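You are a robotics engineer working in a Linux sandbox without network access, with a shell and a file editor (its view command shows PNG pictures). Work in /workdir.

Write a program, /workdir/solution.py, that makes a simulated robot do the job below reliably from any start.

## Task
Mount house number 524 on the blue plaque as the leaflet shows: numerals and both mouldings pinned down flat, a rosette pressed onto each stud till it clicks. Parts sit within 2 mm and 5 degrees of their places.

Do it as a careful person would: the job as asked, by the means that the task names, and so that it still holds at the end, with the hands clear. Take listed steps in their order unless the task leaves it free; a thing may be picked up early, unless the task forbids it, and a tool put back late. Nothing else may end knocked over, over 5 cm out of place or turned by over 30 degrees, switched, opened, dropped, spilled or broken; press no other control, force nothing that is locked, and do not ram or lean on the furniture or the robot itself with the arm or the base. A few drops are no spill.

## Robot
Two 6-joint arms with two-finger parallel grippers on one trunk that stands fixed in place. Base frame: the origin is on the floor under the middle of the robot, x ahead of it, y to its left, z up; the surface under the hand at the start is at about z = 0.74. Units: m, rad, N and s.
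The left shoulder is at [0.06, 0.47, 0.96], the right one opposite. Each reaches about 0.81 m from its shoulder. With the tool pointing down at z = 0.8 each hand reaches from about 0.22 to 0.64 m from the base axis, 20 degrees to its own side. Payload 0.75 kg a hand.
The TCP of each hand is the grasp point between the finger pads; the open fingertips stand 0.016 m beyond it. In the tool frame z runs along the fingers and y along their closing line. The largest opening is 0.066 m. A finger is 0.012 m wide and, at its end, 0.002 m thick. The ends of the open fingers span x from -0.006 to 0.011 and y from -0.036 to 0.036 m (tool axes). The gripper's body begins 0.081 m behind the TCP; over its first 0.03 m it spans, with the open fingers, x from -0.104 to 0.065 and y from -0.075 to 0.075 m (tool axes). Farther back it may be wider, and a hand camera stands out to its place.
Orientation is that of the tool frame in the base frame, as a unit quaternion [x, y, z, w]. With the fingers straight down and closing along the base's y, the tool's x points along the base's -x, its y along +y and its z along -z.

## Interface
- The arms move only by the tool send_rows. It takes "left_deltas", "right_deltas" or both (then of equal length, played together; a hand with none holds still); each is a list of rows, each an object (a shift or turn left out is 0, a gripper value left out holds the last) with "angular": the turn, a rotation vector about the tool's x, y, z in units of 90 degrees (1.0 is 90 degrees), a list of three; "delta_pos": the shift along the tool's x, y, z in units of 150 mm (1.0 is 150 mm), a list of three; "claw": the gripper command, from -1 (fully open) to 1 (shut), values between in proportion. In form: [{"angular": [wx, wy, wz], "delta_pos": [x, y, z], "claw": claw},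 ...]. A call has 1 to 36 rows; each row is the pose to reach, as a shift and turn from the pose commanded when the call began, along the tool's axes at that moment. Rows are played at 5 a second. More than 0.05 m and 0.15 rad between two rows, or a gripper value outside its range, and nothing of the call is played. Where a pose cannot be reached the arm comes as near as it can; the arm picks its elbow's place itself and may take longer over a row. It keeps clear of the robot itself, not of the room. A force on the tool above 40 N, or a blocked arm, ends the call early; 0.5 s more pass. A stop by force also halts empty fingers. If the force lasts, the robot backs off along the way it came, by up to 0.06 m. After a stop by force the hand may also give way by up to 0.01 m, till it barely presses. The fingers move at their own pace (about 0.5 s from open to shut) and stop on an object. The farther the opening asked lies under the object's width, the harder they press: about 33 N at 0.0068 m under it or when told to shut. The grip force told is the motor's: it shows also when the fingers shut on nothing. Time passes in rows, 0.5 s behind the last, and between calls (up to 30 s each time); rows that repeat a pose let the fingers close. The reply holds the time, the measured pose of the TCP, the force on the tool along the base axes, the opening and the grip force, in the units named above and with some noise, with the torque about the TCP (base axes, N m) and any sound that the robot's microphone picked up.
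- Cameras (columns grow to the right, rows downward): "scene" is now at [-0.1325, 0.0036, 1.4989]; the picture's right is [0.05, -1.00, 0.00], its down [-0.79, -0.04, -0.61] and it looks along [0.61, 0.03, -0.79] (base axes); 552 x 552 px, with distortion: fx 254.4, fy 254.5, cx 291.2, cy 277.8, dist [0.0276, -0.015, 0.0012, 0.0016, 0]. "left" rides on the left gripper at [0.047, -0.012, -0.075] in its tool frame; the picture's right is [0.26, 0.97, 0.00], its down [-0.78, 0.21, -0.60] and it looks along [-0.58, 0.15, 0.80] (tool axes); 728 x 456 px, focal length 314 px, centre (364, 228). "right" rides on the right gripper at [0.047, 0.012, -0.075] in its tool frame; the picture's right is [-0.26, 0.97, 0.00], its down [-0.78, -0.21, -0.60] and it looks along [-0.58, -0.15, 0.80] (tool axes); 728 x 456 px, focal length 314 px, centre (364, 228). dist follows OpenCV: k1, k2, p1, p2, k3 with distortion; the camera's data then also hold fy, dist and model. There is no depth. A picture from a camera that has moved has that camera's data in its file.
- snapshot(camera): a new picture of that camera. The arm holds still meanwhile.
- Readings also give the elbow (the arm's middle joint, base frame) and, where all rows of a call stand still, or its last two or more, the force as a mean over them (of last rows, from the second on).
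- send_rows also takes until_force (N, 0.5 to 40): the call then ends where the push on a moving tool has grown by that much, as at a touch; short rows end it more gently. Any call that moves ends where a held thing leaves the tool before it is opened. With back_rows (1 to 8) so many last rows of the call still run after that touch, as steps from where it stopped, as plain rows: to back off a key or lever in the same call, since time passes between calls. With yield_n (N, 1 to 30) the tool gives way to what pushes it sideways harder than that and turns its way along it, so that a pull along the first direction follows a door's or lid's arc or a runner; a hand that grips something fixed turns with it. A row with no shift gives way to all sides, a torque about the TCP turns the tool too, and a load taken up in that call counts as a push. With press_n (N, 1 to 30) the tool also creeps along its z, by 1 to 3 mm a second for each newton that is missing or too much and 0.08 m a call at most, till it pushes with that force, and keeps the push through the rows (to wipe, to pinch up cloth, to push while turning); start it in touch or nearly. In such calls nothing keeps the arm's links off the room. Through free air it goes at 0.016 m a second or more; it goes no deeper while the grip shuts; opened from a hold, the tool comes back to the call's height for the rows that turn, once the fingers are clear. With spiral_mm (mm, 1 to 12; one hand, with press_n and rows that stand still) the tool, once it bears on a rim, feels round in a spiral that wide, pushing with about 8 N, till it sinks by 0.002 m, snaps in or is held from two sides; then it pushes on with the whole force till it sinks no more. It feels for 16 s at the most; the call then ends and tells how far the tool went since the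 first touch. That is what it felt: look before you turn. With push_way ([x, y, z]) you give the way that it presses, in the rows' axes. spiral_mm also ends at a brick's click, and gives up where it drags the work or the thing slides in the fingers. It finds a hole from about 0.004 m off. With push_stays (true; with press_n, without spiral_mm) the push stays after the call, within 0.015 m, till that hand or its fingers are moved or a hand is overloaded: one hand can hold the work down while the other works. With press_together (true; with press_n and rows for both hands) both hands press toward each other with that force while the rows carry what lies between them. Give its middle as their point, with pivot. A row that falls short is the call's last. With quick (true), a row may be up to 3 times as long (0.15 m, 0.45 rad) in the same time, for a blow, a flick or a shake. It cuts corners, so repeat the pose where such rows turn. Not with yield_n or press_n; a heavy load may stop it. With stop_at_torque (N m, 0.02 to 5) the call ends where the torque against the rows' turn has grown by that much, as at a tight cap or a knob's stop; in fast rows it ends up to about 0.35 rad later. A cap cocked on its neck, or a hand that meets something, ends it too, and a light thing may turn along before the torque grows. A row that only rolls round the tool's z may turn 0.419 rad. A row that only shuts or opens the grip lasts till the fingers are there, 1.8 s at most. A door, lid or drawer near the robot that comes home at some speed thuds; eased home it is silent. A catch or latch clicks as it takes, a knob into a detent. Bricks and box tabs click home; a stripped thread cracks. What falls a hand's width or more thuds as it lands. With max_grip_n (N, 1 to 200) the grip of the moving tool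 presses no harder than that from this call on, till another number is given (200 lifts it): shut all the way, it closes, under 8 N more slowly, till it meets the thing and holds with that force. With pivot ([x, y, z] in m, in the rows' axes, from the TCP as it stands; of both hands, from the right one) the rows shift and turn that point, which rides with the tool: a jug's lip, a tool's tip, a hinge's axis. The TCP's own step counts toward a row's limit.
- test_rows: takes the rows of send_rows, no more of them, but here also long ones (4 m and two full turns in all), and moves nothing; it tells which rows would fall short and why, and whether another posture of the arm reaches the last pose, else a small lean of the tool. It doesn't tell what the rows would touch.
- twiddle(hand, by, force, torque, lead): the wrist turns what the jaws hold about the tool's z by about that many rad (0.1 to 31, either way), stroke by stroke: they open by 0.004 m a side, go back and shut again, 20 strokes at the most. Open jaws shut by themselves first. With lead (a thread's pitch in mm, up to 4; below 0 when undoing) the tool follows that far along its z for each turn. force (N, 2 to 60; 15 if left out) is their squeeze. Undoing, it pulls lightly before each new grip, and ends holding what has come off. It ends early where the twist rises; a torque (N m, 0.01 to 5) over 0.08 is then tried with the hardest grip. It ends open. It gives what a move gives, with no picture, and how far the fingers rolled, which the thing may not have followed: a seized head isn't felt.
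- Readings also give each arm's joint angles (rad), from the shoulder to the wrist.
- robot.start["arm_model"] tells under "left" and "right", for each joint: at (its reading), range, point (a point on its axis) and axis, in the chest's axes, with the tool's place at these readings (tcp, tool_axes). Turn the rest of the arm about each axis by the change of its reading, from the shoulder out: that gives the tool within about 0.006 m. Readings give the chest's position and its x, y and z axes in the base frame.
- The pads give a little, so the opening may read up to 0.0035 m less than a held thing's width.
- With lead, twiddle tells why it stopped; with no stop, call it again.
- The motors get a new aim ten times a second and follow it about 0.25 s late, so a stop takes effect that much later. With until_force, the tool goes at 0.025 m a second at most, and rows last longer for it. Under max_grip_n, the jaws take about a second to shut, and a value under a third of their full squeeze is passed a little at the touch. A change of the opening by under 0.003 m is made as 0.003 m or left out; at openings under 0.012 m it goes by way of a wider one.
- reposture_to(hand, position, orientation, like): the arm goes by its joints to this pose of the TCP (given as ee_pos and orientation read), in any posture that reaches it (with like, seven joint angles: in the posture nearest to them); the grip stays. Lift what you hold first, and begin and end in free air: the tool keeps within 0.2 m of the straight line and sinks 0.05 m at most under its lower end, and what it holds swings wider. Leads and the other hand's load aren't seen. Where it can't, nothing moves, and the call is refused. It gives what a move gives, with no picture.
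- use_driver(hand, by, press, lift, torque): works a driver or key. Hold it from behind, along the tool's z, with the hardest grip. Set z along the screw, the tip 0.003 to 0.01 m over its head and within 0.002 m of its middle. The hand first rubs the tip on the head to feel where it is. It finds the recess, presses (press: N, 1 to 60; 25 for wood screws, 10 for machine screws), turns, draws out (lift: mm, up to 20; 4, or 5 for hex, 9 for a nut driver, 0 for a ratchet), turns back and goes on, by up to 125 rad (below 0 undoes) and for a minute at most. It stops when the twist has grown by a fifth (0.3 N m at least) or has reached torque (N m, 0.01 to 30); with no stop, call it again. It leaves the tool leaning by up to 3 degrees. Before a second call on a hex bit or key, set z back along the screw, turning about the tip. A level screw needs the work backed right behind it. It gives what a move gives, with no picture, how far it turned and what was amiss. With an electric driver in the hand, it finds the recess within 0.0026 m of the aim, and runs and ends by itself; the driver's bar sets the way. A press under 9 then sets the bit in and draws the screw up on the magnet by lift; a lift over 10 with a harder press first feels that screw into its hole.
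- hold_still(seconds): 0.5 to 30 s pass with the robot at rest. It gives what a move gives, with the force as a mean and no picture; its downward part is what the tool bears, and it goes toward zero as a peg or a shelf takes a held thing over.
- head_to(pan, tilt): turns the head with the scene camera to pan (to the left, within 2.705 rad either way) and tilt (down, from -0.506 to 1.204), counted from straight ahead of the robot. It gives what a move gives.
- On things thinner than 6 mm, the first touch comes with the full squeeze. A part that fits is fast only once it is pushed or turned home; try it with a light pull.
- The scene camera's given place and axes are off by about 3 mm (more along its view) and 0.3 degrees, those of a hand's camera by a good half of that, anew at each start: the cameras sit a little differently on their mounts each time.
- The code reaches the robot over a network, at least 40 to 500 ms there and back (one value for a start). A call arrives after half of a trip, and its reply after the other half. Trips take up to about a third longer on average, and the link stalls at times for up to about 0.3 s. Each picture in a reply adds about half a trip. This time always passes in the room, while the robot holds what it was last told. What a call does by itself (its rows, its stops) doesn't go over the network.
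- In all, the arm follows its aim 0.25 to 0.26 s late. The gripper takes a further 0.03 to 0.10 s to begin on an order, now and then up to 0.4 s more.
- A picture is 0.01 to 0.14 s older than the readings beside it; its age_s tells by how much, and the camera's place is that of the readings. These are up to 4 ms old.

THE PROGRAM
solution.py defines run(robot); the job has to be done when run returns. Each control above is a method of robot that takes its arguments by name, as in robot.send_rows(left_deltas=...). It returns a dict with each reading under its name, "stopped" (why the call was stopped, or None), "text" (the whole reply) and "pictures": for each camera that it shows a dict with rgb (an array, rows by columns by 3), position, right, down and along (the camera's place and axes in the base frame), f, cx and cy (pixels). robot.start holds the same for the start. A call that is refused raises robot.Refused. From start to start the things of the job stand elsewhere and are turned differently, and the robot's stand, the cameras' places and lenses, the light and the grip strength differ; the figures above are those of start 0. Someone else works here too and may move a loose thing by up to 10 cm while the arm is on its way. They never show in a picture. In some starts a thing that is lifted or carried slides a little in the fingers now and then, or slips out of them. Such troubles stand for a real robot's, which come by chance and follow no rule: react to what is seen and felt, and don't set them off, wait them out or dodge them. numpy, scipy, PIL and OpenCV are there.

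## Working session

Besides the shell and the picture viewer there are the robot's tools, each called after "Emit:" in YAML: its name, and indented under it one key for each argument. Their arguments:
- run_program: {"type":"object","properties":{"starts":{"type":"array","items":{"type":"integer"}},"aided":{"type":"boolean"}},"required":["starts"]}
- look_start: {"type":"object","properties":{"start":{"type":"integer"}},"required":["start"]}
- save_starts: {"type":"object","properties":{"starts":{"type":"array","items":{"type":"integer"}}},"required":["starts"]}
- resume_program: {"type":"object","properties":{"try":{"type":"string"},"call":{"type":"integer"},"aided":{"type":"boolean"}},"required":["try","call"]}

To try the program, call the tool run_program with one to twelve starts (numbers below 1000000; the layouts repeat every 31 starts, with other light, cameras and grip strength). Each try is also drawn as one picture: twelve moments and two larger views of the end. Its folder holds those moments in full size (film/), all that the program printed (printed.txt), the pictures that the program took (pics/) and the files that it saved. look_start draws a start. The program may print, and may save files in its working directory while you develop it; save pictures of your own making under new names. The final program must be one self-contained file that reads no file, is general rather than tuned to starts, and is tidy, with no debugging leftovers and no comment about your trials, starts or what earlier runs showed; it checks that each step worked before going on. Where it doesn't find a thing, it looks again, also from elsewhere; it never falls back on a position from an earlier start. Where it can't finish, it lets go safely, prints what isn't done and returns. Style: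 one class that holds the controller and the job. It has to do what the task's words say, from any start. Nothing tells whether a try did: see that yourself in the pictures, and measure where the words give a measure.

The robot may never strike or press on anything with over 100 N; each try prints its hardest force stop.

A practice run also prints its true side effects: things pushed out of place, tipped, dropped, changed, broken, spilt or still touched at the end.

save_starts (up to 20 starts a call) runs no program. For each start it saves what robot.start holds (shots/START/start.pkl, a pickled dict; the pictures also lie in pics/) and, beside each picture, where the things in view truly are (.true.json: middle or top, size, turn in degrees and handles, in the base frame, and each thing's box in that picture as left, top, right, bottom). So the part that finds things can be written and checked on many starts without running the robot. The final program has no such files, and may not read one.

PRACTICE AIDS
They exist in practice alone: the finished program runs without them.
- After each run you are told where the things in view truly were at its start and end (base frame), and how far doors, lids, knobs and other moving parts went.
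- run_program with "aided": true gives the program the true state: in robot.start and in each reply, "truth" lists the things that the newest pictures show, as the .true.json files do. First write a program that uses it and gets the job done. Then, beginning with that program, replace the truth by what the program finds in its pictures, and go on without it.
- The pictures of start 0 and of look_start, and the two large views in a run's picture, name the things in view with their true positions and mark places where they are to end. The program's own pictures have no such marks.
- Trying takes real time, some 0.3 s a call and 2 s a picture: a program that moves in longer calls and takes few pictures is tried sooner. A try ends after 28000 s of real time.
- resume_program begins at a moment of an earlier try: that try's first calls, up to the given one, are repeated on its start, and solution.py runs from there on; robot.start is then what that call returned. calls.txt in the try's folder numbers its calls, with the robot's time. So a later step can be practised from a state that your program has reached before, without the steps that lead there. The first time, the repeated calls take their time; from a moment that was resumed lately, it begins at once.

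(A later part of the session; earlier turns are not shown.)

```bash
cd /workdir; cat src/c_see.py
```

```text
    # ------------------------------------------------------------------ pictures

    @staticmethod
    def told_camera(picture):
        axes = np.array([picture["right"], picture["down"], picture["along"]]).T
        return pose(picture["position"], Rotation.from_matrix(axes).as_matrix())

    def look(self, camera):
        return self.make_view(camera, self.robot.snapshot(camera=camera)["pictures"][camera])

    def make_view(self, camera, picture):
        """An undistorted picture with its camera's pose and a mask of what the fingers leave free."""
        rgb, f, centre = picture["rgb"], picture["f"], np.array([picture["cx"], picture["cy"]])
        if picture.get("dist") is not None:
            lens = np.array([[f, 0, centre[0]], [0, picture.get("fy", f), centre[1]], [0, 0, 1]])
            ideal = np.array([[f, 0, centre[0]], [0, f, centre[1]], [0, 0, 1]])
            rgb = cv2.undistort(rgb, lens, np.array(picture["dist"], float), None, ideal)
        arm = self.arms.get(camera)
        view = SimpleNamespace(rgb=rgb.astype(np.float32), f=f, centre=centre, camera=self.told_camera(picture), arm=arm,
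                               free=np.pad(np.ones(np.subtract(rgb.shape[:2], 6), np.uint8), 3))
        if arm:
            view.q = self.joints(arm)
            view.camera = self.true_tool(arm, view.q) @ arm.mount
            view = self.without_fingers(view, self.gap(arm))
        return view

    def without(self, view, *bodies):
        """The view with convex bodies masked out, each given as its pose in the camera's frame and its points."""
        free = view.free.copy()
        for seen, points in bodies:
            points = points[carry(seen, points)[:, 2] > 0.01]
            if len(points):
                hull = cv2.convexHull(self.project(view, seen, points).round().astype(np.int32))
                cv2.fillConvexPoly(free, hull, 0)
                cv2.polylines(free, [hull], True, 0, 7)
        return SimpleNamespace(**{**vars(view), "free": free})

    def without_fingers(self, view, gap):
        return self.without(view, *[(inverse(view.arm.mount), (piece + [0, gap / 2, 0]) * [1, side, 1])
                                    for side in (1, -1) for piece in (BLADE, KNUCKLE)])

    def without_load(self, view):
        load = view.arm.load
        return self.without(view, (inverse(view.arm.mount) @ load.held, load.part.body)) if load else view

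    @staticmethod
    def project(view, seen, points):
        local = carry(seen, points)
        return local[..., :2] / np.maximum(local[..., 2:], 1e-3) * view.f + view.centre

    @staticmethod
    def sample(image, pixels):
        pixels = np.clip(pixels, -9, 9999).astype(np.float32)
        return cv2.remap(image, pixels[..., 0], pixels[..., 1], cv2.INTER_LINEAR)

    def top_view(self, view, seen, half, step):
        """The picture resampled on the plane z = 0 of a frame, its mask, and the place of each sample."""
        xs, ys = (np.arange(-n, n + 1) * step for n in np.round(np.array(half) / step))
        places = np.stack(np.broadcast_arrays(xs[None], ys[:, None], 0.0), -1)
        pixels = self.project(view, seen, places)
        return self.sample(view.rgb, pixels), self.sample(view.free, pixels) > 0, places

    def blank_view(self, arm):
        """What the hand's camera will have free, with the fingers open or round their load."""
        view = self.make_view(arm.hand, arm.first_picture)
        view.free[12:-12, 12:-12] = 1
        view.free = cv2.erode(view.free, np.ones((19, 19), np.uint8))
        return self.without_load(self.without_fingers(view, self.gap(arm) if arm.load else FULL_OPEN))

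    def clarity(self, view, cameras, points):
        """How well each of some points on the table would show from each of some camera poses, from 0 to 1."""
        rays = points - cameras[:, None, :3, 3]
        distance = np.linalg.norm(rays, axis=2)
        visible = self.sample(view.free, self.project(view, inverse(cameras), points)) > 0
        return visible * np.clip(-rays[..., 2] / distance * 3 - 1.1, 0, 1) * np.minimum(0.25 / distance, 1) ** 2

    def vantage(self, arm, points, worth, height, yaws=np.arange(0, 360, 45) * DEG):
        """An easy tool pose, with the fingertips so high above the table, that shows most of what is worth seeing."""
        x, y, yaw = (grid.ravel() for grid in np.meshgrid(np.arange(0.27, 0.66, 0.04), np.arange(-0.66, 0.67, 0.04), yaws))
        tools = np.vstack([flat(x, y, TABLE + height, yaw) @ pointing((0, 0, 0), 0, lean) for lean in (0, 0.3)])
        strain = self.strain(arm, tools)
        tools, strain = tools[strain < 2], strain[strain < 2]
        shown = self.clarity(self.blank_view(arm), tools @ arm.mount, points) @ worth
        turning = np.abs(wrap(heading(tools) - heading(self.true_tool(arm))))
        for best in np.argsort(-shown * (1 - 0.08 * strain - 0.03 * turning)):
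            if self.posture(arm, tools[best]) is not None:
                return tools[best]
        raise RuntimeError("no place to look from")

    # ------------------------------------------------------------------ fitting shapes to pictures

    def silhouette(self, view, seen, shape):
        """Points on the edges by which a shape shows against its background, their pixels and outward normals."""
        eye, outward, inward = inverse(seen)[:3, 3], -1, -shape.thick
        if shape.solid is not None:
            solid = shape.solid[carry(seen, shape.solid)[:, 2] > 0.01]
            solid = solid if len(solid) > 2 else shape.solid
            order = cv2.convexHull(self.project(view, seen, solid).astype(np.float32), returnPoints=False)[:, 0]
            start, end, outward = solid[order], solid[np.roll(order, -1)], 1
        elif shape.lines is not None:
            start, end = shape.lines[:, 0], shape.lines[:, 1]
        else:
            start = at_height(shape.outline, 0)
            if eye[2] < -THICK:
                start, outward, inward = at_height(shape.outline, -THICK), 1, shape.thick
            end = np.roll(start, -1, 0)
        counts = np.maximum(np.round(np.linalg.norm(end - start, axis=1) / shape.spacing), 1).astype(int)
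        edge = np.repeat(np.arange(len(start)), counts)
        share = np.concatenate([(np.arange(n) + 0.5) / n for n in counts])
        points, along = start[edge] + (end - start)[edge] * share[:, None], unit(end - start)[edge]
        if shape.thick:
            facing = ((eye - points)[:, :2] * along[:, [1, 0]] * [1, -1]).sum(1) > 0
            foot = points + [0, 0, inward]
            polygon, clear = (shape.outline / MM).astype(np.float32), facing.copy()
            for rise in (0.3, 0.65, 1.0):
                ray = (foot + (eye - foot) * rise * inward / (foot[0, 2] - eye[2])) / MM
                clear &= [cv2.pointPolygonTest(polygon, (x, y), False) < 0 for x, y, _ in ray]
            points, along = np.where(facing[:, None], foot, points)[clear | ~facing], along[clear | ~facing]
        pixels = self.project(view, seen, points)
        tangent = unit(self.project(view, seen, points + 1e-4 * along) - pixels)
        return points, pixels, outward * tangent[:, [1, 0]] * [1, -1]

    def find_edges(self, view, seen, shape, reach):
        """A shape's visible edge points, the pixels where the picture has those edges, their normals, and how plain they are."""
        points, pixels, normals = self.silhouette(view, seen, shape)
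        visible = np.all([self.sample(view.free, (pixels + k * normals)[None])[0] > 0 for k in (-2, 2)], axis=0)
        points, pixels, normals = points[visible], pixels[visible], normals[visible]
        if not visible.any():
            return points, pixels, normals, np.zeros(0)
        steps = np.arange(-reach - 3, reach + 3.1, 0.5)
        line = pixels[:, None] + steps[:, None] * normals[:, None]
        across = (normals[:, [1, 0]] * [1, -1])[:, None]
        profile = sum(self.sample(view.rgb, line + k * across) for k in (-1, 0, 1)) / 3
        slope = np.linalg.norm(ndimage.gaussian_filter1d(profile, 1.6, axis=1, order=1), axis=2)
        level = shape.cue(ndimage.gaussian_filter1d(profile, 1.2, axis=1))
        free = self.sample(view.free, line) > 0
        drop = (level[:, 2:-10] - level[:, 10:-2]) * free[:, 2:-10] * free[:, 10:-2]
        before, peak, after = slope[:, 5:-7], slope[:, 6:-6], slope[:, 7:-5]
        score = np.clip(drop, 0, 0.8) * (peak >= before) * (peak > after) * np.sqrt(peak)
        best = np.arange(len(pixels)), (score * np.exp(-(steps[6:-6] / reach) ** 2)).argmax(1)
        curve = np.minimum(before[best] + after[best] - 2 * peak[best], -1e-6)
        offset = steps[6:-6][best[1]] + np.clip(0.25 * (before[best] - after[best]) / curve, -0.5, 0.5)
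        plain = np.clip((drop[best] - 0.08) / 0.25, 0, 1) * (score[best] > 0)
        return points, pixels + offset[:, None] * normals, normals, plain

    @staticmethod
    def pixel_slopes(view, seen, points):
        """How the pixels of points move with a small shift and turn of their frame."""
        local = carry(seen, points)
        lens = np.zeros((len(points), 2, 3))
        lens[:, 0, 0] = lens[:, 1, 1] = 1
        lens[:, :, 2] = -local[:, :2] / local[:, 2:]
        shift = (lens * (view.f / local[:, 2, None, None])) @ seen[:3, :3]
        return np.concatenate([shift, np.cross(points[:, None], shift)], axis=2)

    def fit(self, pieces, guess, spread, reaches, marks=None, start=None):
        """Refines a thing's pose in the camera's frame on the edges of its pieces (view, shape, pose on the thing).

        A seventh unknown lets all edges swell a little, as light and blur make them do. The result tells what share
        of the edge points agree, and how many of them face each of the thing's four sides.
        """
        view, seen, swell = pieces[0][0], guess if start is None else start, 0.0
        stiffness = np.pad(np.linalg.inv(spread), (0, 1))
        for reach in reaches:
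            edges = []
            for masked, outline, place in pieces:
                points, found, normals, plain = self.find_edges(masked, seen @ place, outline, reach)
                edges.append((carry(place, points), found, normals, plain, np.full(len(points), outline.blur)))
            points, found, normals, plain, blur = (np.concatenate(column) for column in zip(*edges))
            for _ in range(4):
                misses = ((found - self.project(view, seen, points)) * normals).sum(1) - swell
                facing = (self.pixel_slopes(view, seen, points) * normals[:, :, None]).sum(1)
                miss, slopes = np.r_[misses, -swell], np.c_[np.pad(facing, ((0, 1), (0, 0))), np.ones(len(misses) + 1)]
                weight = np.r_[plain / (1 + (misses / (0.3 * reach)) ** 2) ** 2 / blur ** 2, 1 / 0.25 ** 2]
                if marks is not None:
                    off = marks[1] - self.project(view, seen, marks[0])
                    trust = 1 / (1 + (off ** 2).sum(1) / (0.5 * reach) ** 2) ** 2 / 0.25 ** 2
                    slopes = np.vstack([slopes, np.pad(self.pixel_slopes(view, seen, marks[0]).reshape(-1, 6), ((0, 0), (0, 1)))])
                    miss, weight = np.r_[miss, off.ravel()], np.r_[weight, np.repeat(trust, 2)]
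                info = (slopes.T * weight) @ slopes
                pull = (slopes.T * weight) @ miss - stiffness[:, :6] @ twist(inverse(guess) @ seen)
                step = np.linalg.solve(info + stiffness, pull)
                seen, swell = nudged(seen, step[:6]), swell + step[6]
        agree = (np.abs(misses) < 1.0) & (plain > 0.2)
        sides = (unit(facing[agree, :2]) @ np.array([(1, -1, 0, 0), (0, 0, 1, -1)]) > 0.6).sum(0)
        return SimpleNamespace(seen=seen, frame=view.camera @ seen, count=int(agree.sum()), shown=len(agree), sides=sides,
                               support=agree.sum() / max(len(agree), 1),
                               info=info[:6, :6] - np.outer(info[6, :6], info[6, :6]) / info[6, 6])

    def search(self, view, frame, half, shape, step, yaws, count=1):
        """The best matches of a shape's outline in the plane z = 0 of a frame: (score, pose), best first."""
        rgb, free, places = self.top_view(view, inverse(view.camera) @ frame, half, step)
        level = shape.colour(rgb) * free
        radius = int(np.linalg.norm(shape.outline, axis=1).max() / step + shape.border / step + 2)
        size = [fft.next_fast_len(n + 2 * radius, True) for n in free.shape]
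        spectra = [fft.rfft2(layer.astype(np.float32), size) for layer in (free, level, level ** 2)]
        best, best_yaw = np.full(free.shape, -1.0), np.zeros(free.shape)
        for yaw in yaws:
            corners = carry(flat(0, 0, 0, yaw), at_height(shape.outline, 0))[:, :2]
            body = np.zeros((2 * radius + 1,) * 2, np.uint8)
            cv2.fillPoly(body, [np.round((radius - corners / step) * 16).astype(np.int32)], 1, shift=4)
            window = cv2.distanceTransform(1 - body, cv2.DIST_L2, 3) <= shape.border / step
            kernels = [fft.rfft2(layer.astype(np.float32), size) for layer in (window, body)]
            area, total, squares, inner, product = (
                fft.irfft2(spectra[i] * kernels[k], size)[radius:radius + free.shape[0], radius:radius + free.shape[1]]
                for i, k in ((0, 0), (1, 0), (2, 0), (0, 1), (1, 1)))
            area = np.maximum(area, 1)
            scatter = np.maximum(squares - total ** 2 / area, 0) + 0.05 ** 2 * area
            score = (product - total * inner / area) / np.sqrt(scatter * np.maximum(inner - inner ** 2 / area, 1))
            score *= np.clip(1.6 * area / window.sum(), 0, 1) * (0.85 + 0.15 * inner / body.sum())
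            best_yaw[score > best] = yaw
            best = np.maximum(best, score)
        matches = []
        for _ in range(count):
            peak = np.unravel_index(best.argmax(), best.shape)
            match = flat(*places[peak], best_yaw[peak])
            matches.append((best[peak], frame @ match))
            best[np.all(np.abs(carry(inverse(match), places)[..., :2]) < np.abs(shape.outline).max(0) * 0.6 + 8 * MM, axis=2)] = -1
        return matches

    def calibrate_mount(self, arm):
        """Finds how the camera sits on the hand from the edges of the fingers in its picture."""
        view = self.make_view(arm.hand, arm.first_picture)
        view.free[3:-3, 3:-3] = 1
        edges = BLADE_EDGES + [0, self.gap(arm) / 2, 0]
        fingers = shape(darkness, lines=np.r_[edges, edges[:, ::-1] * [1, -1, 1]], spacing=2 * MM)
        found = self.fit([(view, fingers, np.eye(4))], inverse(arm.told_mount), doubt(1.5, 0.12, arm.told_mount),
                         (18, 12, 8, 5, 3, 2, 2))
        if found.support > 0.6:
            arm.mount = inverse(found.seen)

    # ------------------------------------------------------------------ tracking the plaque

    def plaque(self, state=None):
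        x, y, yaw = (self.state if state is None else state)[20:]
        return flat(x, y, FACE, yaw)

    def reset_plaque(self, frame, shift, turn):
        self.state[20:] = frame[0, 3], frame[1, 3], heading(frame)
        self.spread[20:], self.spread[:, 20:] = 0, 0
        self.loosen_plaque(shift, turn)

    def loosen_plaque(self, shift, turn):
        self.spread[20:, 20:] += np.diag(np.array([shift, shift, turn]) ** 2)

    def expected_plaque(self, view, state):
        """The plaque's pose in the camera's frame for a state, and how it changes with the state."""
        def seen(trial):
            return inverse(self.true_tool(view.arm, view.q, trial) @ view.arm.mount) @ self.plaque(trial)

        middle, slopes = seen(state), np.zeros((6, len(state)))
        for i in np.r_[view.arm.slot, 20:23]:
            slopes[:, i] = twist(inverse(middle) @ seen(state + 1e-5 * np.eye(len(state))[i])) / 1e-5
        return middle, slopes

    def uncovered(self, points):
        """Those of some points on the plaque that no mounted part covers."""
        pins = [carry(step.seat, pin)[:2] for step in self.steps if step.done for pin in step.part.pins]
        return points[[all(np.linalg.norm(point[:2] - pin) > 3 * MM for pin in pins) for point in points]]

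    def find_rings(self, view, seen):
        """Pixels of all that looks like a brass ring on the plaque's face."""
        step = 0.4 * MM
        rgb, free, places = self.top_view(view, seen, (0.15, 0.1), step)
        radius = np.hypot(*np.mgrid[-16:17, -16:17]) * step
        ring = cv2.GaussianBlur(((radius < 4.7 * MM) - 1.1 * (radius < 2.5 * MM)).astype(np.float32), (0, 0), 1.3)
        score = np.pad(cv2.matchTemplate(rgb[..., 0], ring, cv2.TM_CCOEFF_NORMED), 16)
        peaks = (score == ndimage.maximum_filter(score, 15)) & (score > 0.7) & ndimage.minimum_filter(free, 21)
        found = []
        for row, col in np.argwhere(peaks):
            lines = score[row, col - 1:col + 2], score[row - 1:row + 2, col]
            shift = [(a - c) / min(2 * (a + c - 2 * b), -1e-9) for a, b, c in lines]
            found.append(places[row, col] + np.r_[shift, 0] * step)
        return self.project(view, seen, np.array(found).reshape(-1, 3))

    def match_rings(self, view, holes, guess, spread):
        """Pairs the rings in a picture with the plaque's holes: the pose that this gives, and the pairs."""
        pixels, stiffness = self.find_rings(view, guess), np.linalg.inv(spread)
        best = (0.0, guess, (holes[:0], pixels[:0]))
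        for first in np.ndindex(len(holes), len(pixels)):
            pairs, seen = [first], guess
            while True:
                rings, found = (list(side) for side in zip(*pairs))
                slopes = self.pixel_slopes(view, seen, holes)
                used = slopes[rings].reshape(-1, 6) / 0.5
                unsure = np.linalg.inv(used.T @ used + stiffness)
                for _ in range(3):
                    miss = (pixels[found] - self.project(view, seen, holes[rings])).ravel() / 0.5
                    seen = nudged(seen, unsure @ (used.T @ miss - stiffness @ twist(inverse(guess) @ seen)))
                moved = twist(inverse(guess) @ seen)
                score = 14 * len(pairs) - moved @ stiffness @ moved - miss @ miss
                if score > best[0]:
                    best = (score, seen, (holes[rings], pixels[found]))
                off = pixels[None] - self.project(view, seen, holes)[:, None]
                gates = np.linalg.inv(slopes @ unsure @ slopes.transpose(0, 2, 1) + 0.8 ** 2 * np.eye(2))
                cost = np.einsum("rpi,rij,rpj->rp", off, gates, off)
                cost[rings], cost[:, found] = np.inf, np.inf
                if score < -16 or cost.min() > 12:
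                    break
                pairs.append(np.unravel_index(cost.argmin(), cost.shape))
        return best[1:]

    def measure_plaque(self, view):
        """Fits the plaque, by its rings, rim, studs and mounted numerals, to a hand's picture; None if that is not sure."""
        guess, slopes = self.expected_plaque(view, self.state)
        wobble = doubt(0.5, 0.15, inverse(view.arm.mount @ guess))
        spread = slopes @ self.spread @ slopes.T + wobble
        mounted = [step for step in self.steps if step.done]
        view = self.without_load(view)
        bare = self.without(view, *[(guess @ step.seat, step.part.body) for step in mounted])
        start, marks = self.match_rings(bare, self.uncovered(RINGS), guess, spread)
        pieces = ([(bare, PLAQUE, np.eye(4))] + [(bare, STUD, pose(stud)) for stud in self.uncovered(STUDS)]
                  + [(view, step.part.shape, step.seat) for step in mounted if step.part.shape.solid is None])
        rings = len(marks[0])
        found = self.fit(pieces, guess, spread, (4, 3, 2) if rings > 2 else (16, 11, 7, 5, 3, 2, 2), marks, start)
        found.guess, found.spread, found.wobble, found.rings = guess, spread, wobble, rings
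        found.evidence = found.count + 20 * rings
        lengthwise = rings > 0 or found.sides[:2].sum() >= 6
        sure = rings >= 5 or (found.evidence >= 50 and found.support >= (0.4 if rings > 2 else 0.6) and lengthwise)
        return found if sure else None

    def learn_from(self, view, found):
        """Brings the arm's errors and the plaque's pose into line with a measurement (an iterated Kalman step)."""
        info = np.linalg.solve(np.eye(6) + found.info @ found.wobble, found.info)
        stiffness = np.linalg.inv(found.spread)
        held_back = np.linalg.pinv(found.info + 1e-3 * stiffness) @ stiffness @ twist(inverse(found.guess) @ found.seen)
        state = self.state
        for _ in range(3):
            middle, slopes = self.expected_plaque(view, state)
            gain = self.spread @ slopes.T @ np.linalg.solve(np.eye(6) + info @ slopes @ self.spread @ slopes.T, info)
            state = self.state + gain @ (twist(inverse(middle) @ found.seen) + held_back + slopes @ (state - self.state))
        self.state = state
        self.spread = self.spread - gain @ slopes @ self.spread
        self.spread = (self.spread + self.spread.T) / 2
        self.spread[view.arm.slot, view.arm.slot] += np.diag([0.5e-3] * 6 + [0] * 4) ** 2
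        self.loosen_plaque(1 * MM, 0.25 * DEG)
        view.camera = self.true_tool(view.arm, view.q) @ view.arm.mount

    def sight_plaque(self, view):
        found = self.measure_plaque(view)
        if found:
            self.learn_from(view, found)
        return found is not None

    def settle_on_plaque(self, view, frame):
        """Measures the plaque from a rough pose, trying it both ways round."""
        before, tries = (self.state.copy(), self.spread.copy()), []
        for turn in (0, np.pi):
            self.reset_plaque(frame @ flat(0, 0, 0, turn), 7 * MM, 3 * DEG)
            found = self.measure_plaque(view)
            tries.append((found.evidence if found else 0, turn, found))
        worse, (evidence, turn, found) = sorted(tries, key=lambda entry: entry[0])
        if evidence < worse[0] + 25:
            self.state, self.spread = before
            return False
        self.reset_plaque(frame @ flat(0, 0, 0, turn), 7 * MM, 3 * DEG)
        self.learn_from(view, found)
        return True

    def survey(self):
        """Finds the trays and, roughly, the plaque with the head's camera; returns the plaque's pose."""
        for arm in self.arms.values():
            self.park(arm)
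        for pan in (None, 0.0, 0.4, -0.4):
            if pan is not None:
                self.now = self.robot.head_to(pan=pan, tilt=0.9)
            view = self.look("scene")
            score, frame = self.search(view, pose((0.45, 0, FACE)), (0.3, 0.55), PLAQUE, 5 * MM, np.arange(0, 180, 4) * DEG)[0]
            if score > 0.45:
                break
        else:
            raise RuntimeError("the plaque is not to be seen")
        for hand, tray in TRAYS.items():
            middle = pose((0.52, 0.75 * self.arms[hand].shoulder[1], TABLE + 0.012))
            self.trays[hand] = self.search(view, middle, (0.3, 0.3), tray, 5 * MM, np.arange(0, 180, 5) * DEG)[0][1]
        spread = doubt((10, 10, 0.1), (0.01, 0.01, 6))
        return self.fit([(view, PLAQUE, np.eye(4))], inverse(view.camera) @ frame, spread, (4, 3, 2)).frame

    def view_plaque(self, arm, rough, height, yaws=np.arange(0, 360, 45) * DEG):
        points = carry(rough, np.vstack([RINGS, RINGS, STUDS, at_height(BOARD, 0)]))
        self.travel(arm, self.vantage(arm, points, np.ones(len(points)), height, yaws))
        view = self.look(arm.hand)
        if arm.load:
            self.check_load(view)
        return view

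    def guess_plaque(self, view, near):
        """The plaque's rough pose in a view, from a mounted numeral or else from its outline; None if neither shows."""
        middle = pose(near[:3, 3])
        for step in [step for step in self.steps if step.done and step.part.shape.solid is None]:
            plane = raised(middle, step.seat[2, 3])
            frame = self.search(view, plane, (0.25, 0.25), step.part.shape, 2.5 * MM, np.arange(0, 360, 6) * DEG)[0][1]
            found = self.refine(view, step.part, frame, doubt((4, 4, 3), (1, 1, 4)))
            if found.support > 0.7 and found.count > 80:
                return found.frame @ inverse(step.seat)
        score, frame = self.search(view, middle, (0.3, 0.3), PLAQUE, 4 * MM, np.arange(0, 180, 3) * DEG)[0]
        return frame if score > 0.45 else None

    def find_plaque(self, arm, rough=None):
        """Looks for the plaque where it should be, then round about, then with the head, till it is measured."""
        for attempt, height in enumerate((0.11, 0.15, 0.13, 0.09, 0.17, 0.12)):
            if attempt in (2, 4):
                rough = self.survey()
            near = self.plaque() if rough is None else rough
            view = self.view_plaque(arm, near, height)
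            if rough is None and self.sight_plaque(view):
                return
            guess = self.guess_plaque(self.without_load(view), near)
            rough = rough if guess is None else guess
            if rough is not None and self.settle_on_plaque(view, rough):
                return
        raise RuntimeError("the plaque could not be measured")

    def calibrate(self, arm, rough=None):
        """Learns an arm's errors from several views of the plaque, once."""
        if arm.calibrated:
            return
        self.find_plaque(arm, rough)
        first = heading(self.true_tool(arm) @ FINGERS_DOWN)
        for height, turn in ((0.08, 60), (0.15, -50), (0.07, 0)):
            yaws = first + (turn + np.array([-15, 0, 15])) * DEG
            self.sight_plaque(self.view_plaque(arm, self.plaque(), height, yaws))
        arm.calibrated = True
```

```bash
cd /workdir; sed -n 1,380p src/d_job.py
```

```text
    # ------------------------------------------------------------------ drawing the plaque within reach

    def clearance_map(self, extra):
        """A function that tells how far points on the table lie from the trays, the robot's base and a further spot."""
        cell, corner = 5 * MM, np.array([0.0, -0.9])
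        free = np.zeros((361, 201), np.uint8)
        free[:, int(TABLE_FREE[0] / cell):int(TABLE_FREE[1] / cell)] = 1
        things = [carry(frame, at_height(TRAYS[hand].outline, 0))[:, :2] for hand, frame in self.trays.items()]
        for outline in things + [extra]:
            cv2.fillConvexPoly(free, cv2.convexHull(np.round((outline - corner) / cell).astype(np.int32)), 0)
        distance = (cv2.distanceTransform(free, cv2.DIST_L2, 3) - cv2.distanceTransform(1 - free, cv2.DIST_L2, 3)) * cell
        return lambda points: self.sample(distance, (points[..., :2] - corner) / cell)

    @staticmethod
    def dragged(plaques, studs, shifts):
        """Where plaques end when each is drawn by a stud, about which it is free to turn."""
        places, yaws = carry(plaques, studs[:, None])[:, 0], heading(plaques)
        bearing, radius = np.arctan2(studs[:, 1], studs[:, 0]), np.linalg.norm(studs, axis=1)
        for _ in range(12):
            across = np.cos(yaws + bearing) * shifts[:, 1] - np.sin(yaws + bearing) * shifts[:, 0]
            yaws = yaws + across / 12 * radius / (radius ** 2 + DRAG_RADIUS ** 2)
        return flat(*(places + shifts).T, yaws) @ flat(*(-studs).T, 0)

    @staticmethod
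    def poking(arm, point, lean=None):
        """Tool pose that faces away from the shoulder with the fingertips at a point, leaning as little as it can."""
        away = (point - arm.shoulder)[:2]
        if lean is None:
            lean = np.arcsin(np.clip((np.linalg.norm(away) - 0.565) / 0.216, 0, 0.65))
        return pointing(point, np.arctan2(away[1], away[0]), lean)

    def strokes(self, plaques, clearance):
        """All strokes that may follow some poses of the plaque: whence, arm, stud, shift, outcome and cost; or None."""
        arms, studs = [arm for arm in self.arms.values() if not arm.load], self.uncovered(STUDS)
        shifts = np.vstack([at_height(circle(length), 0) for length in (0.04, 0.08, 0.12, 0.17, 0.23)])
        whence, arm, stud, shift = np.indices((len(plaques), len(arms), len(studs), len(shifts))).reshape(4, -1)
        start = carry(plaques, studs)[whence, stud]
        ends = np.array([start, start + shifts[shift]])
        reach = np.linalg.norm((ends - np.array([each.shoulder for each in arms])[arm])[..., :2], axis=2)
        able = (reach.max(0) < 0.64) & (reach.min(0) > 0.36) & (ends[..., 0].min(0) > TABLE_FREE[0] + 0.055)
        if not able.any():
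            return None
        whence, arm, stud, shift = whence[able], arm[able], studs[stud[able]], shifts[shift[able]]
        cost = 1 + 3 * np.linalg.norm(shift, axis=1) + (np.maximum(reach.max(0)[able] - 0.57, 0) / 0.06) ** 2
        margin = np.minimum(clearance(carry(plaques, RIM)).min(1), 0.02)[whence]
        for share in (0.25, 0.5, 0.75, 1):
            outcome = self.dragged(plaques[whence], stud, share * shift)
            cost += (np.maximum(margin - clearance(carry(outcome, RIM)).min(1), 0) / 0.012) ** 2
        return whence, [arms[i] for i in arm], stud, shift, outcome, cost

    def placing_strain(self, step, plaques, tools):
        """Strain of placing a part, for each pose of the plaque, each tool pose on the part and each way round."""
        seats = step.seat @ flat(0, 0, 0, step.part.turns)
        return self.strain(step.arm, plaques[:, None, None] @ (seats @ tools[:, None]))

    def hardship(self, step, picking, plaques):
        """For poses of the plaque: the strain of a step, given that of its grips at picking, and that of the steps soon after."""
        def least(later, picking=None):
            count = later.part.usual.sum() // len(later.part.turns)
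            extra = 0 if picking is None else picking.reshape(-1, count).min(0) - picking.min()
            return (self.placing_strain(later, plaques, later.part.grips[:count]).min(2) + extra).min(1)

        rest = [np.minimum(least(later), 4) for later in self.steps
                if later is not step and not later.done and later.part.hand == step.part.hand]
        return np.minimum(least(step, picking), 8 + 20 * self.distance(step.arm, plaques @ step.seat)), sum(rest)

    def plan_stroke(self, step, lying, picking):
        """The first of up to two strokes that ease the coming steps most, or None if the plaque lies well enough."""
        plaques = self.plaque()[None]
        now, later = self.hardship(step, picking, plaques)
        if now[0] < 1.2 or not len(self.uncovered(STUDS)):
            return None
        clearance = self.clearance_map(carry(lying, step.part.body)[:, :2])
        best, choice, spent, firsts = (2 * now + later)[0] - 0.3, None, np.zeros(1), None
        for _ in range(2):
            strokes = self.strokes(plaques, clearance)
            if not strokes:
                break
            whence, arms, studs, shifts, plaques, cost = strokes
            firsts = [firsts[i] for i in whence] if firsts else list(zip(arms, studs, shifts))
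            now, later = self.hardship(step, picking, plaques)
            spent = spent[whence] + cost
            total = spent + 2 * now + later
            if total.min() < best:
                best, choice = total.min(), firsts[total.argmin()]
            keep = np.argsort(total)[:30]
            plaques, spent, firsts = plaques[keep], spent[keep], [firsts[i] for i in keep]
        return choice

    def drag(self, arm, stud, shift):
        """Draws the plaque over the table by a stud."""
        self.calibrate(arm)
        start = carry(self.plaque(), stud)
        lean = max(np.arccos(-self.poking(arm, point)[2, 2]) for point in (start, start + shift))

        def at(height, share=0.0):
            return self.poking(arm, carry(self.plaque(), stud) + share * shift + (0, 0, height + 5 * MM * np.sin(lean)), lean)

        self.travel(arm, at(0.035))
        if not self.sight_plaque(self.look(arm.hand)):
            self.find_plaque(arm)
            if np.linalg.norm(carry(self.plaque(), stud) - start) > 0.01:
                return
            self.travel(arm, at(0.035))
        self.move(arm, at(0.014), stride=0.004, ease=True, learn=True, opening=0.028)
        self.creep(arm, at(-2 * MM), learn=False)
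        self.sink_to(arm, at(1 * MM))
        if self.push(arm) > TOUCH:
            self.relax(arm)
        self.set_fingers(arm, 0)
        before = self.true_tool(arm)
        try:
            if abs(self.gap(arm) - STUD_WIDTH) > 2 * MM:
                raise RuntimeError("the stud was missed")
            count = int(np.ceil(np.linalg.norm(shift) / 0.02))
            self.move(arm, *[at(-3 * MM, share) for share in np.arange(1, count + 1) / count], stride=0.008)
            self.relax(arm)
        finally:
            went = (carry(self.true_tool(arm), TIP) - carry(before, TIP)) * (1, 1, 0)
            self.reset_plaque(self.dragged(self.plaque()[None], stud[None], went[None])[0], 0.006, 0.08)
        self.set_fingers(arm, 0.028)
        self.find_plaque(arm)

    # ------------------------------------------------------------------ finding and taking a part

    def refine(self, view, part, frame, spread, reaches=(14, 10, 7, 5, 3, 2, 2)):
        """Fits a part that lies at about a pose; the result's spread serves as that of the next look."""
        found = self.fit([(view, part.shape, np.eye(4))], inverse(view.camera) @ frame, spread, reaches)
        if part.other_shape and found.support < (0.8 if part is MOULDING else 0.55):
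            other = self.fit([(view, part.other_shape, np.eye(4))], inverse(view.camera) @ frame, spread, reaches)
            found = other if other.support > found.support + 0.15 else found
        found.spread = np.linalg.inv(np.linalg.inv(spread) + found.info / 6) + doubt(0.7, 0.25)
        return found

    def is_on_plaque(self, frame):
        return np.all(np.abs(carry(inverse(self.plaque()), frame[:3, 3])[:2]) < BOARD.max(0))

    def is_spoken_for(self, part, frame):
        """Whether a place is that of the hanger or of a mounted part that could be taken for this one."""
        place = carry(inverse(self.plaque()), frame[:3, 3])
        taken = [(step.seat, step.part.shape.outline) for step in self.steps if step.done and step.part.shape.colour is part.shape.colour]
        return any(np.all(np.abs(place - seat[:3, 3])[:2] < np.abs(outline).max(0) + 8 * MM)
                   for seat, outline in taken + [(pose(HANGER), circle(0.008))])

    def marks_shown(self, view, part, found):
        """How well the marks on a part's underside bear out a fitted pose; below 0 if they should show and do not."""
        if inverse(found.seen)[2, 3] > part.body[:, 2].min():
            view = self.without(view, (found.seen, part.body))
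        fits = [self.fit([(view, mark, np.eye(4))], found.seen, doubt((1, 0.7, 0.7), 0.01), (5, 3, 2)) for mark in part.marks]
        return min(sum(each.count - 0.25 * each.shown for each in fits) / 15, 1)

    def pins_stand_up(self, view, found):
        """Whether a moulding that is fitted with its back upwards shows the grey spot of a pin on its gold."""
        rgb, free, places = self.top_view(view, found.seen @ pose((0, 0, -THICK - 2 * MM)), (0.135, 0.012), 0.5 * MM)
        level = lustre(cv2.GaussianBlur(rgb, (0, 0), 1.5)) * free
        around = np.maximum(ndimage.grey_closing(level, (15, 1)), ndimage.grey_closing(level, (1, 25)))
        near_pin = np.all(np.abs(np.abs(places) - (0.095, 0, 0)) < (0.015, 2.2 * MM, 1), axis=2)
        return found.frame[2, 2] < -0.7 and (free & near_pin & (level < np.minimum(around - 0.35, 0.45))).sum() >= 10

    def find_ends(self, view, frame, spread, *reaches):
        """The pose of a moulding, slid along itself to where its ends show best."""
        fits = [self.refine(view, MOULDING, frame @ pose((x * MM, 0, 0)), spread, *reaches) for x in (0, -13, 13, -26, 26)]
        return max(fits, key=lambda found: found.support + 0.025 * np.minimum(found.sides[:2], 5).sum()).frame

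    def recognise(self, view, part, frame, spread, *reaches, attitudes=None):
        """Fits a part that may have fallen, in each of its attitudes; returns the one that the picture bears out best."""
        middle, fits = pose((0, 0, part.body[:, 2].min() / 2)), []
        if part is MOULDING and not attitudes:
            frame = self.find_ends(view, frame, spread, *reaches)
        for turn in attitudes or part.attitudes:
            change = middle @ pose(turn=np.multiply(turn, DEG)) @ inverse(middle)
            back = adjoint(inverse(change))
            found = self.refine(view, part, frame @ change, back @ spread @ back.T, *reaches)
            marks = 1 if part is MOULDING and self.pins_stand_up(view, found) else self.marks_shown(view, part, found)
            found.rank, found.change = found.support + 0.5 * marks + 0.06 * (found.frame[2, 2] - np.any(turn)), change
            fits.append(found)
        return max(fits, key=lambda found: found.rank)

    def tilted_matches(self, view, part, frame):
        """The best matches of a numeral's face or back, at any tilt, near a pose."""
        planes = [flat(*frame[:3, 3], yaw) @ pose(turn=(0, tilt, 0)) for tilt in np.array([0, 22, 44, 90, 140, 160, 180]) * DEG
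                  for yaw in np.linspace(0, 2 * np.pi, 1 + round(12 * np.sin(tilt)), endpoint=False)]
        ray, matches = unit(view.camera[:3, 3] - frame[:3, 3]), []
        for plane in planes:
            if abs(plane[:3, 2] @ ray) > 0.35:
                score, match = self.search(view, plane, (0.065, 0.065), part.shape, 2.5 * MM, np.arange(0, 360, 9) * DEG)[0]
                matches.append((score, match @ pose((0, 0, THICK * (plane[:3, 2] @ ray < 0)))))
        return [match for score, match in sorted(matches, key=lambda entry: -entry[0])[:5] if score > 0.5]

    def spot(self, view, step, middle, half):
        """A step's part around a place in a view, or None. Of several, it is the fallen one or the one hardest to reach."""
        part, fallen = step.part, step.fallen
        is_solid = part.shape.solid is not None
        radius = np.linalg.norm(part.shape.outline, axis=1).max()
        yaws = np.arange(0, 2 * np.pi / len(part.turns), 4 * MM / radius)
        plane = pose((*middle[:2], (TABLE + 16 * MM if fallen else part.rest) - 4 * MM * is_solid))
        finds = []
        for score, frame in self.search(view, plane, (half, half), part.shape, 2 * MM, yaws, 7):
            ray = unit(view.camera[:3, 3] - frame[:3, 3])
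            higher = pose(ray / ray[2] * (FACE - TRAY_FLOOR)) @ frame
            frame = raised(higher if self.is_on_plaque(higher) else frame, 4 * MM * is_solid)
            if score < (0.4 if fallen else 0.5) or frame[0, 3] > TABLE_FREE[1] + 0.07 or self.is_spoken_for(part, frame):
                continue
            for guess in self.tilted_matches(view, part, frame) if fallen and not is_solid else [frame]:
                depth = np.r_[ray @ guess[:3, :3], 0, 0, 0] * 8 * MM
                spread = doubt((4, 4, 1), 5 if fallen else (0.5, 0.5, 2) if is_solid else (3, 3, 4)) + np.outer(depth, depth)
                found = (self.recognise if fallen else self.refine)(view, part, guess, spread, (8, 6, 4, 3, 2, 2))
                found.rank = found.support + (0.15 * (found.sides.min() >= 2) if fallen and part is not MOULDING else score)
                if fallen and is_solid and step.last_seen is not None:
                    found.rank -= min(3 * np.linalg.norm((carry(found.frame, part.body) - step.last_seen)[:, :2], axis=1).min(), 0.5)
                if found.support > 0.6:
                    finds.append(found)
        best = max(finds, key=lambda found: found.rank, default=None)
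        slack = 0.4 if part is MOULDING else 0.25
        rivals = [found for found in finds if is_solid and not fallen and min(found.support - 1.1, found.rank - best.rank) > -slack]
        return max(rivals, key=lambda found: self.distance(view.arm, found.frame), default=best)

    def locate(self, step):
        """Looks for a step's part: first where it was last seen and in its tray, then all over the table with both hands."""
        home = self.arms[step.part.hand]
        x, y = np.meshgrid(np.arange(0.24, 0.78, 0.03), np.arange(-0.69, 0.7, 0.03))
        places = np.c_[x.ravel(), y.ravel(), np.full(x.size, step.part.rest)]
        in_tray = np.all(np.abs(carry(inverse(self.trays[home.hand]), places))[:, :2] < TRAYS[home.hand].outline[2], axis=1)
        worth = 1.0 * (places[:, 1] * np.sign(home.shoulder[1]) > -0.3) + 0.1 + 20 * in_tray
        if step.last_seen is not None:
            worth += 100 * np.exp(-(np.linalg.norm((places - step.last_seen)[:, :2], axis=1) / 0.07) ** 2)
        for attempt in range(16):
            arm = self.partner(home) if attempt // 4 % 2 and attempt > 5 else home
            step.fallen |= attempt >= 3
            self.calibrate(arm)
            yaws = np.array([-25, 0, 25] if attempt < 3 else range(0, 360, 45)) * DEG
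            self.travel(arm, self.vantage(arm, places, worth, (0.16, 0.19, 0.13)[attempt % 3], yaws))
            view = self.look(arm.hand)
            found = self.spot(view, step, carry(view.camera, np.array([0, -0.03, 0.28])), 0.28)
            if found:
                return found
            worth *= 1 - 0.85 * self.clarity(self.without_fingers(view, FULL_OPEN - 0.016), view.camera[None], places)[0]
        raise RuntimeError("the part is not to be found")

    def picking_strain(self, arm, part, lying):
        """Strain of each grip on a part at a pose, with more if it is unusual, needs a handover, spans a rim or has missed before."""
        tools = lying @ part.grips
        strain = self.strain(arm, tools) + 1.5 * ~part.usual + 5 * ~part.from_above
        for frame, outline in [(self.plaque(), BOARD)] + [(self.trays[hand], TRAYS[hand].outline) for hand in TRAYS]:
            local = inverse(frame) @ tools
            beyond = (np.abs(carry(local, TIP)[:, :2]) - outline.max(0)) / 0.022
            strain += 4 * (beyond.max(1) < 1.5) * (np.exp(-beyond ** 2) * np.abs(local[:, :2, 1])).sum(1)
        for missed in self.missed_grips:
            apart = np.linalg.norm(carry(tools, TIP) - carry(missed, TIP), axis=1)
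            strain += 2.5 * ((apart < 0.012) & (np.abs(tools[:, :3, 1] @ missed[:3, 1]) > 0.9))
        return strain

    def choose_arms(self, step, lying):
        """Settles which arm is to place a part; returns the arm that is to take it and its grips' strain for placing it."""
        part = step.part
        options = [(self.picking_strain(arm, part, lying), arm) for arm in self.arms.values()]
        strain, taker = min(options, key=lambda option: option[0].min() + 3 * (option[1].hand != part.hand))
        if not np.isfinite(strain.min()):
            raise RuntimeError("the part lies out of reach")
        direct = part.from_above[strain.argmin()]
        step.arm = taker if direct else self.partner(taker)
        return taker, strain[part.from_above] if direct else np.zeros(part.from_above.sum())

    def choose_grip(self, arm, step, lying):
        """The number of the grip that is easiest both for taking and for placing a part; after setbacks, another easy one."""
        part = step.part
        cost = self.picking_strain(arm, part, lying)
        if arm is step.arm:
            cost += np.where(part.from_above, self.placing_strain(step, self.plaque()[None], part.grips)[0].min(1), np.inf)
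        else:
            for number in np.flatnonzero(np.isfinite(cost)):
                cost[number] += self.crowding(part, part.grips[number], part.widths[number]).min()
        cost += 0.3 * step.setbacks * np.random.default_rng(step.setbacks).random(len(cost))
        for best in np.argsort(cost)[:np.isfinite(cost).sum()]:
            if all(self.posture(arm, raised(lying @ part.grips[best], height)) is not None for height in (0, 0.06)):
                return best
        raise RuntimeError("no grip reaches both the part and its place")

    def peek(self, arm, part, lying, grip):
        """A pose over a part, turned as for gripping it, from which all of it shows."""
        back, height = (grid.ravel() for grid in np.meshgrid(np.arange(0, 0.17, 0.015), (0.035, 0.06, 0.09)))
        tool = lying @ grip
        along = unit(tool[:2, 0])
        tools = flat(back * along[0], back * along[1], height, 0) @ tool
        shown = (self.clarity(self.blank_view(arm), tools @ arm.mount, carry(lying, 1.15 * part.body)) > 0).mean(1)
        order = np.argsort(back + 2 * height - 2 * shown + 0.02 * self.strain(arm, tools))
        return next((tools[i] for i in order if self.posture(arm, tools[i]) is not None), raised(tool, 0.035))

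    def levelled(self, frame):
        """A measured pose, set level if it is nearly so."""
        return flat(*frame[:3, 3], heading(frame)) if frame[2, 2] > np.cos(4 * DEG) else frame

    def pick(self, arm, step, found, leeway):
        """Closes in on a part, looking twice more, takes it and lifts it. If it lies far otherwise than thought, returns how."""
        part, rough = step.part, found
        choice = self.choose_grip(arm, step, self.levelled(rough.frame))
        grip, width = part.grips[choice], part.widths[choice]
        self.travel(arm, self.peek(arm, part, self.levelled(rough.frame), grip))
        view = self.look(arm.hand)
        found = (self.recognise if step.fallen else self.refine)(view, part, rough.frame, rough.spread + doubt(2, 0.4))
        if found.support < 0.7 or found.sides.min() < 2:
            found = self.spot(view, step, rough.frame[:3, 3], 0.16)
            if not found or (found.sides[:2].min() if step.setbacks < 2 else found.sides[:2].max()) < 2:
                raise RuntimeError("the part is no longer where it was")
        found.frame = max(found.frame @ flat(0, 0, 0, part.turns), key=lambda frame: (frame * rough.frame)[:3, :3].sum())
        if np.linalg.norm(twist(inverse(rough.frame) @ found.frame) * [1, 1, 1, 0.07, 0.07, 0.07]) > leeway:
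            return found
        step.last_seen = found.frame[:3, 3]

        def above(height):
            tool = self.levelled(found.frame) @ grip
            return pose(height * unit((0, 0, 1) - tool[2, 1] * tool[:3, 1])) @ tool

        self.move(arm, above(0.034), stride=0.012)
        self.move(arm, above(0.02), stride=0.003, ease=True, learn=True)
        found = self.refine(self.look(arm.hand), part, found.frame, found.spread)
        if found.support < 0.6:
            raise RuntimeError("the part is no longer where it was")
        lying = self.levelled(found.frame)
        for margin in (part.margins[int(self.is_on_plaque(lying))], 5 * MM):
            self.move(arm, above(0), stride=0.003, ease=True, learn=True, opening=width + margin)
            self.sink_to(arm, above(0))
            if self.true_tool(arm)[2, 3] < above(3.5 * MM)[2, 3]:
                break
            self.move(arm, raised(self.true_tool(arm), 4 * MM), ease=True, opening=width + 5 * MM)
        self.take_hold(arm, part, lying, choice)
        self.rise(arm)
        view = self.look(arm.hand)
        if part is MOULDING and abs(self.gap(arm) - width) < 3 * MM:
            self.correct_roll(view)
        self.check_load(view)
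        return None

    def correct_roll(self, view):
        """Settles which side of a held moulding is up, by its pins and by the fingers' gap: it is wider than it is thick."""
        arm, load = view.arm, view.arm.load
        turns = MOULDING.attitudes[int(abs(self.gap(arm) - load.width) > 0.8 * MM)::2]
        change = self.recognise(view, MOULDING, self.true_tool(arm) @ load.held, doubt((3, 1, 1), 1), attitudes=turns).change
        load.origin, load.held, load.taken = load.origin @ change, load.held @ change, load.held @ change
        load.width, load.from_above = self.gap(arm), load.held[2, 2] < -0.7

    def take_hold(self, arm, part, frame, choice):
        """Shuts the fingers on a part at a pose and checks that they have it."""
        grip, width = part.grips[choice], part.widths[choice]
        self.set_fingers(arm, 0)
        if abs(self.gap(arm) - width) > 3.5 * MM:
            self.missed_grips.append(frame @ grip)
            raise RuntimeError("the grip missed the part")
        miss = twist(inverse(self.true_tool(arm)) @ frame @ grip) * [1, 0, 1, 0, 1, 0]
        held = nudged(np.eye(4), miss) @ inverse(grip)
        arm.load = SimpleNamespace(part=part, width=width, from_above=part.from_above[choice], held=held, taken=held,
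                                   origin=frame, unseen=0, setbacks=0)

    def check_load(self, view):
        """Measures how the part sits in the fingers; it may have slid between the pads."""
        arm = view.arm
        load, part = arm.load, arm.load.part
        if self.gap(arm) < load.width / 2:
            raise RuntimeError("the part has slipped out of the fingers")

        def attempt(start, millimetres, degrees):
            spread = doubt(millimetres, degrees, inverse(start) @ pose(TIP - (0, 0, 3 * MM)))
            return self.refine(view, part, self.true_tool(arm, view.q) @ start, spread)

        def merit(found):
            return found.support + 0.15 * (found.sides[:2].max() >= 2)

        found = attempt(load.taken, *part.loose)
        if merit(found) < 0.95:
            starts = [pose(TIP + (x * MM, 0, z * MM), (0, turn * DEG, 0)) @ pose(-TIP) @ load.taken
                      for x, z in ((0, 0), (-6, 0), (6, 0), (0, 4), (0, -4)) for turn in (0, -7, 7, -16, 16)]
            slid = max((attempt(start, *part.loose) for start in starts), key=merit)
            if slid.support > 0.55 and merit(slid) > merit(found) + 0.1:
                found, load.taken = slid, arm.mount @ slid.seen
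        if found.support > 0.45:
            load.held, load.unseen = arm.mount @ found.seen, 0
            return
        load.unseen += 1
        if load.unseen >= 3:
            raise RuntimeError("the part cannot be made out in the fingers")
```

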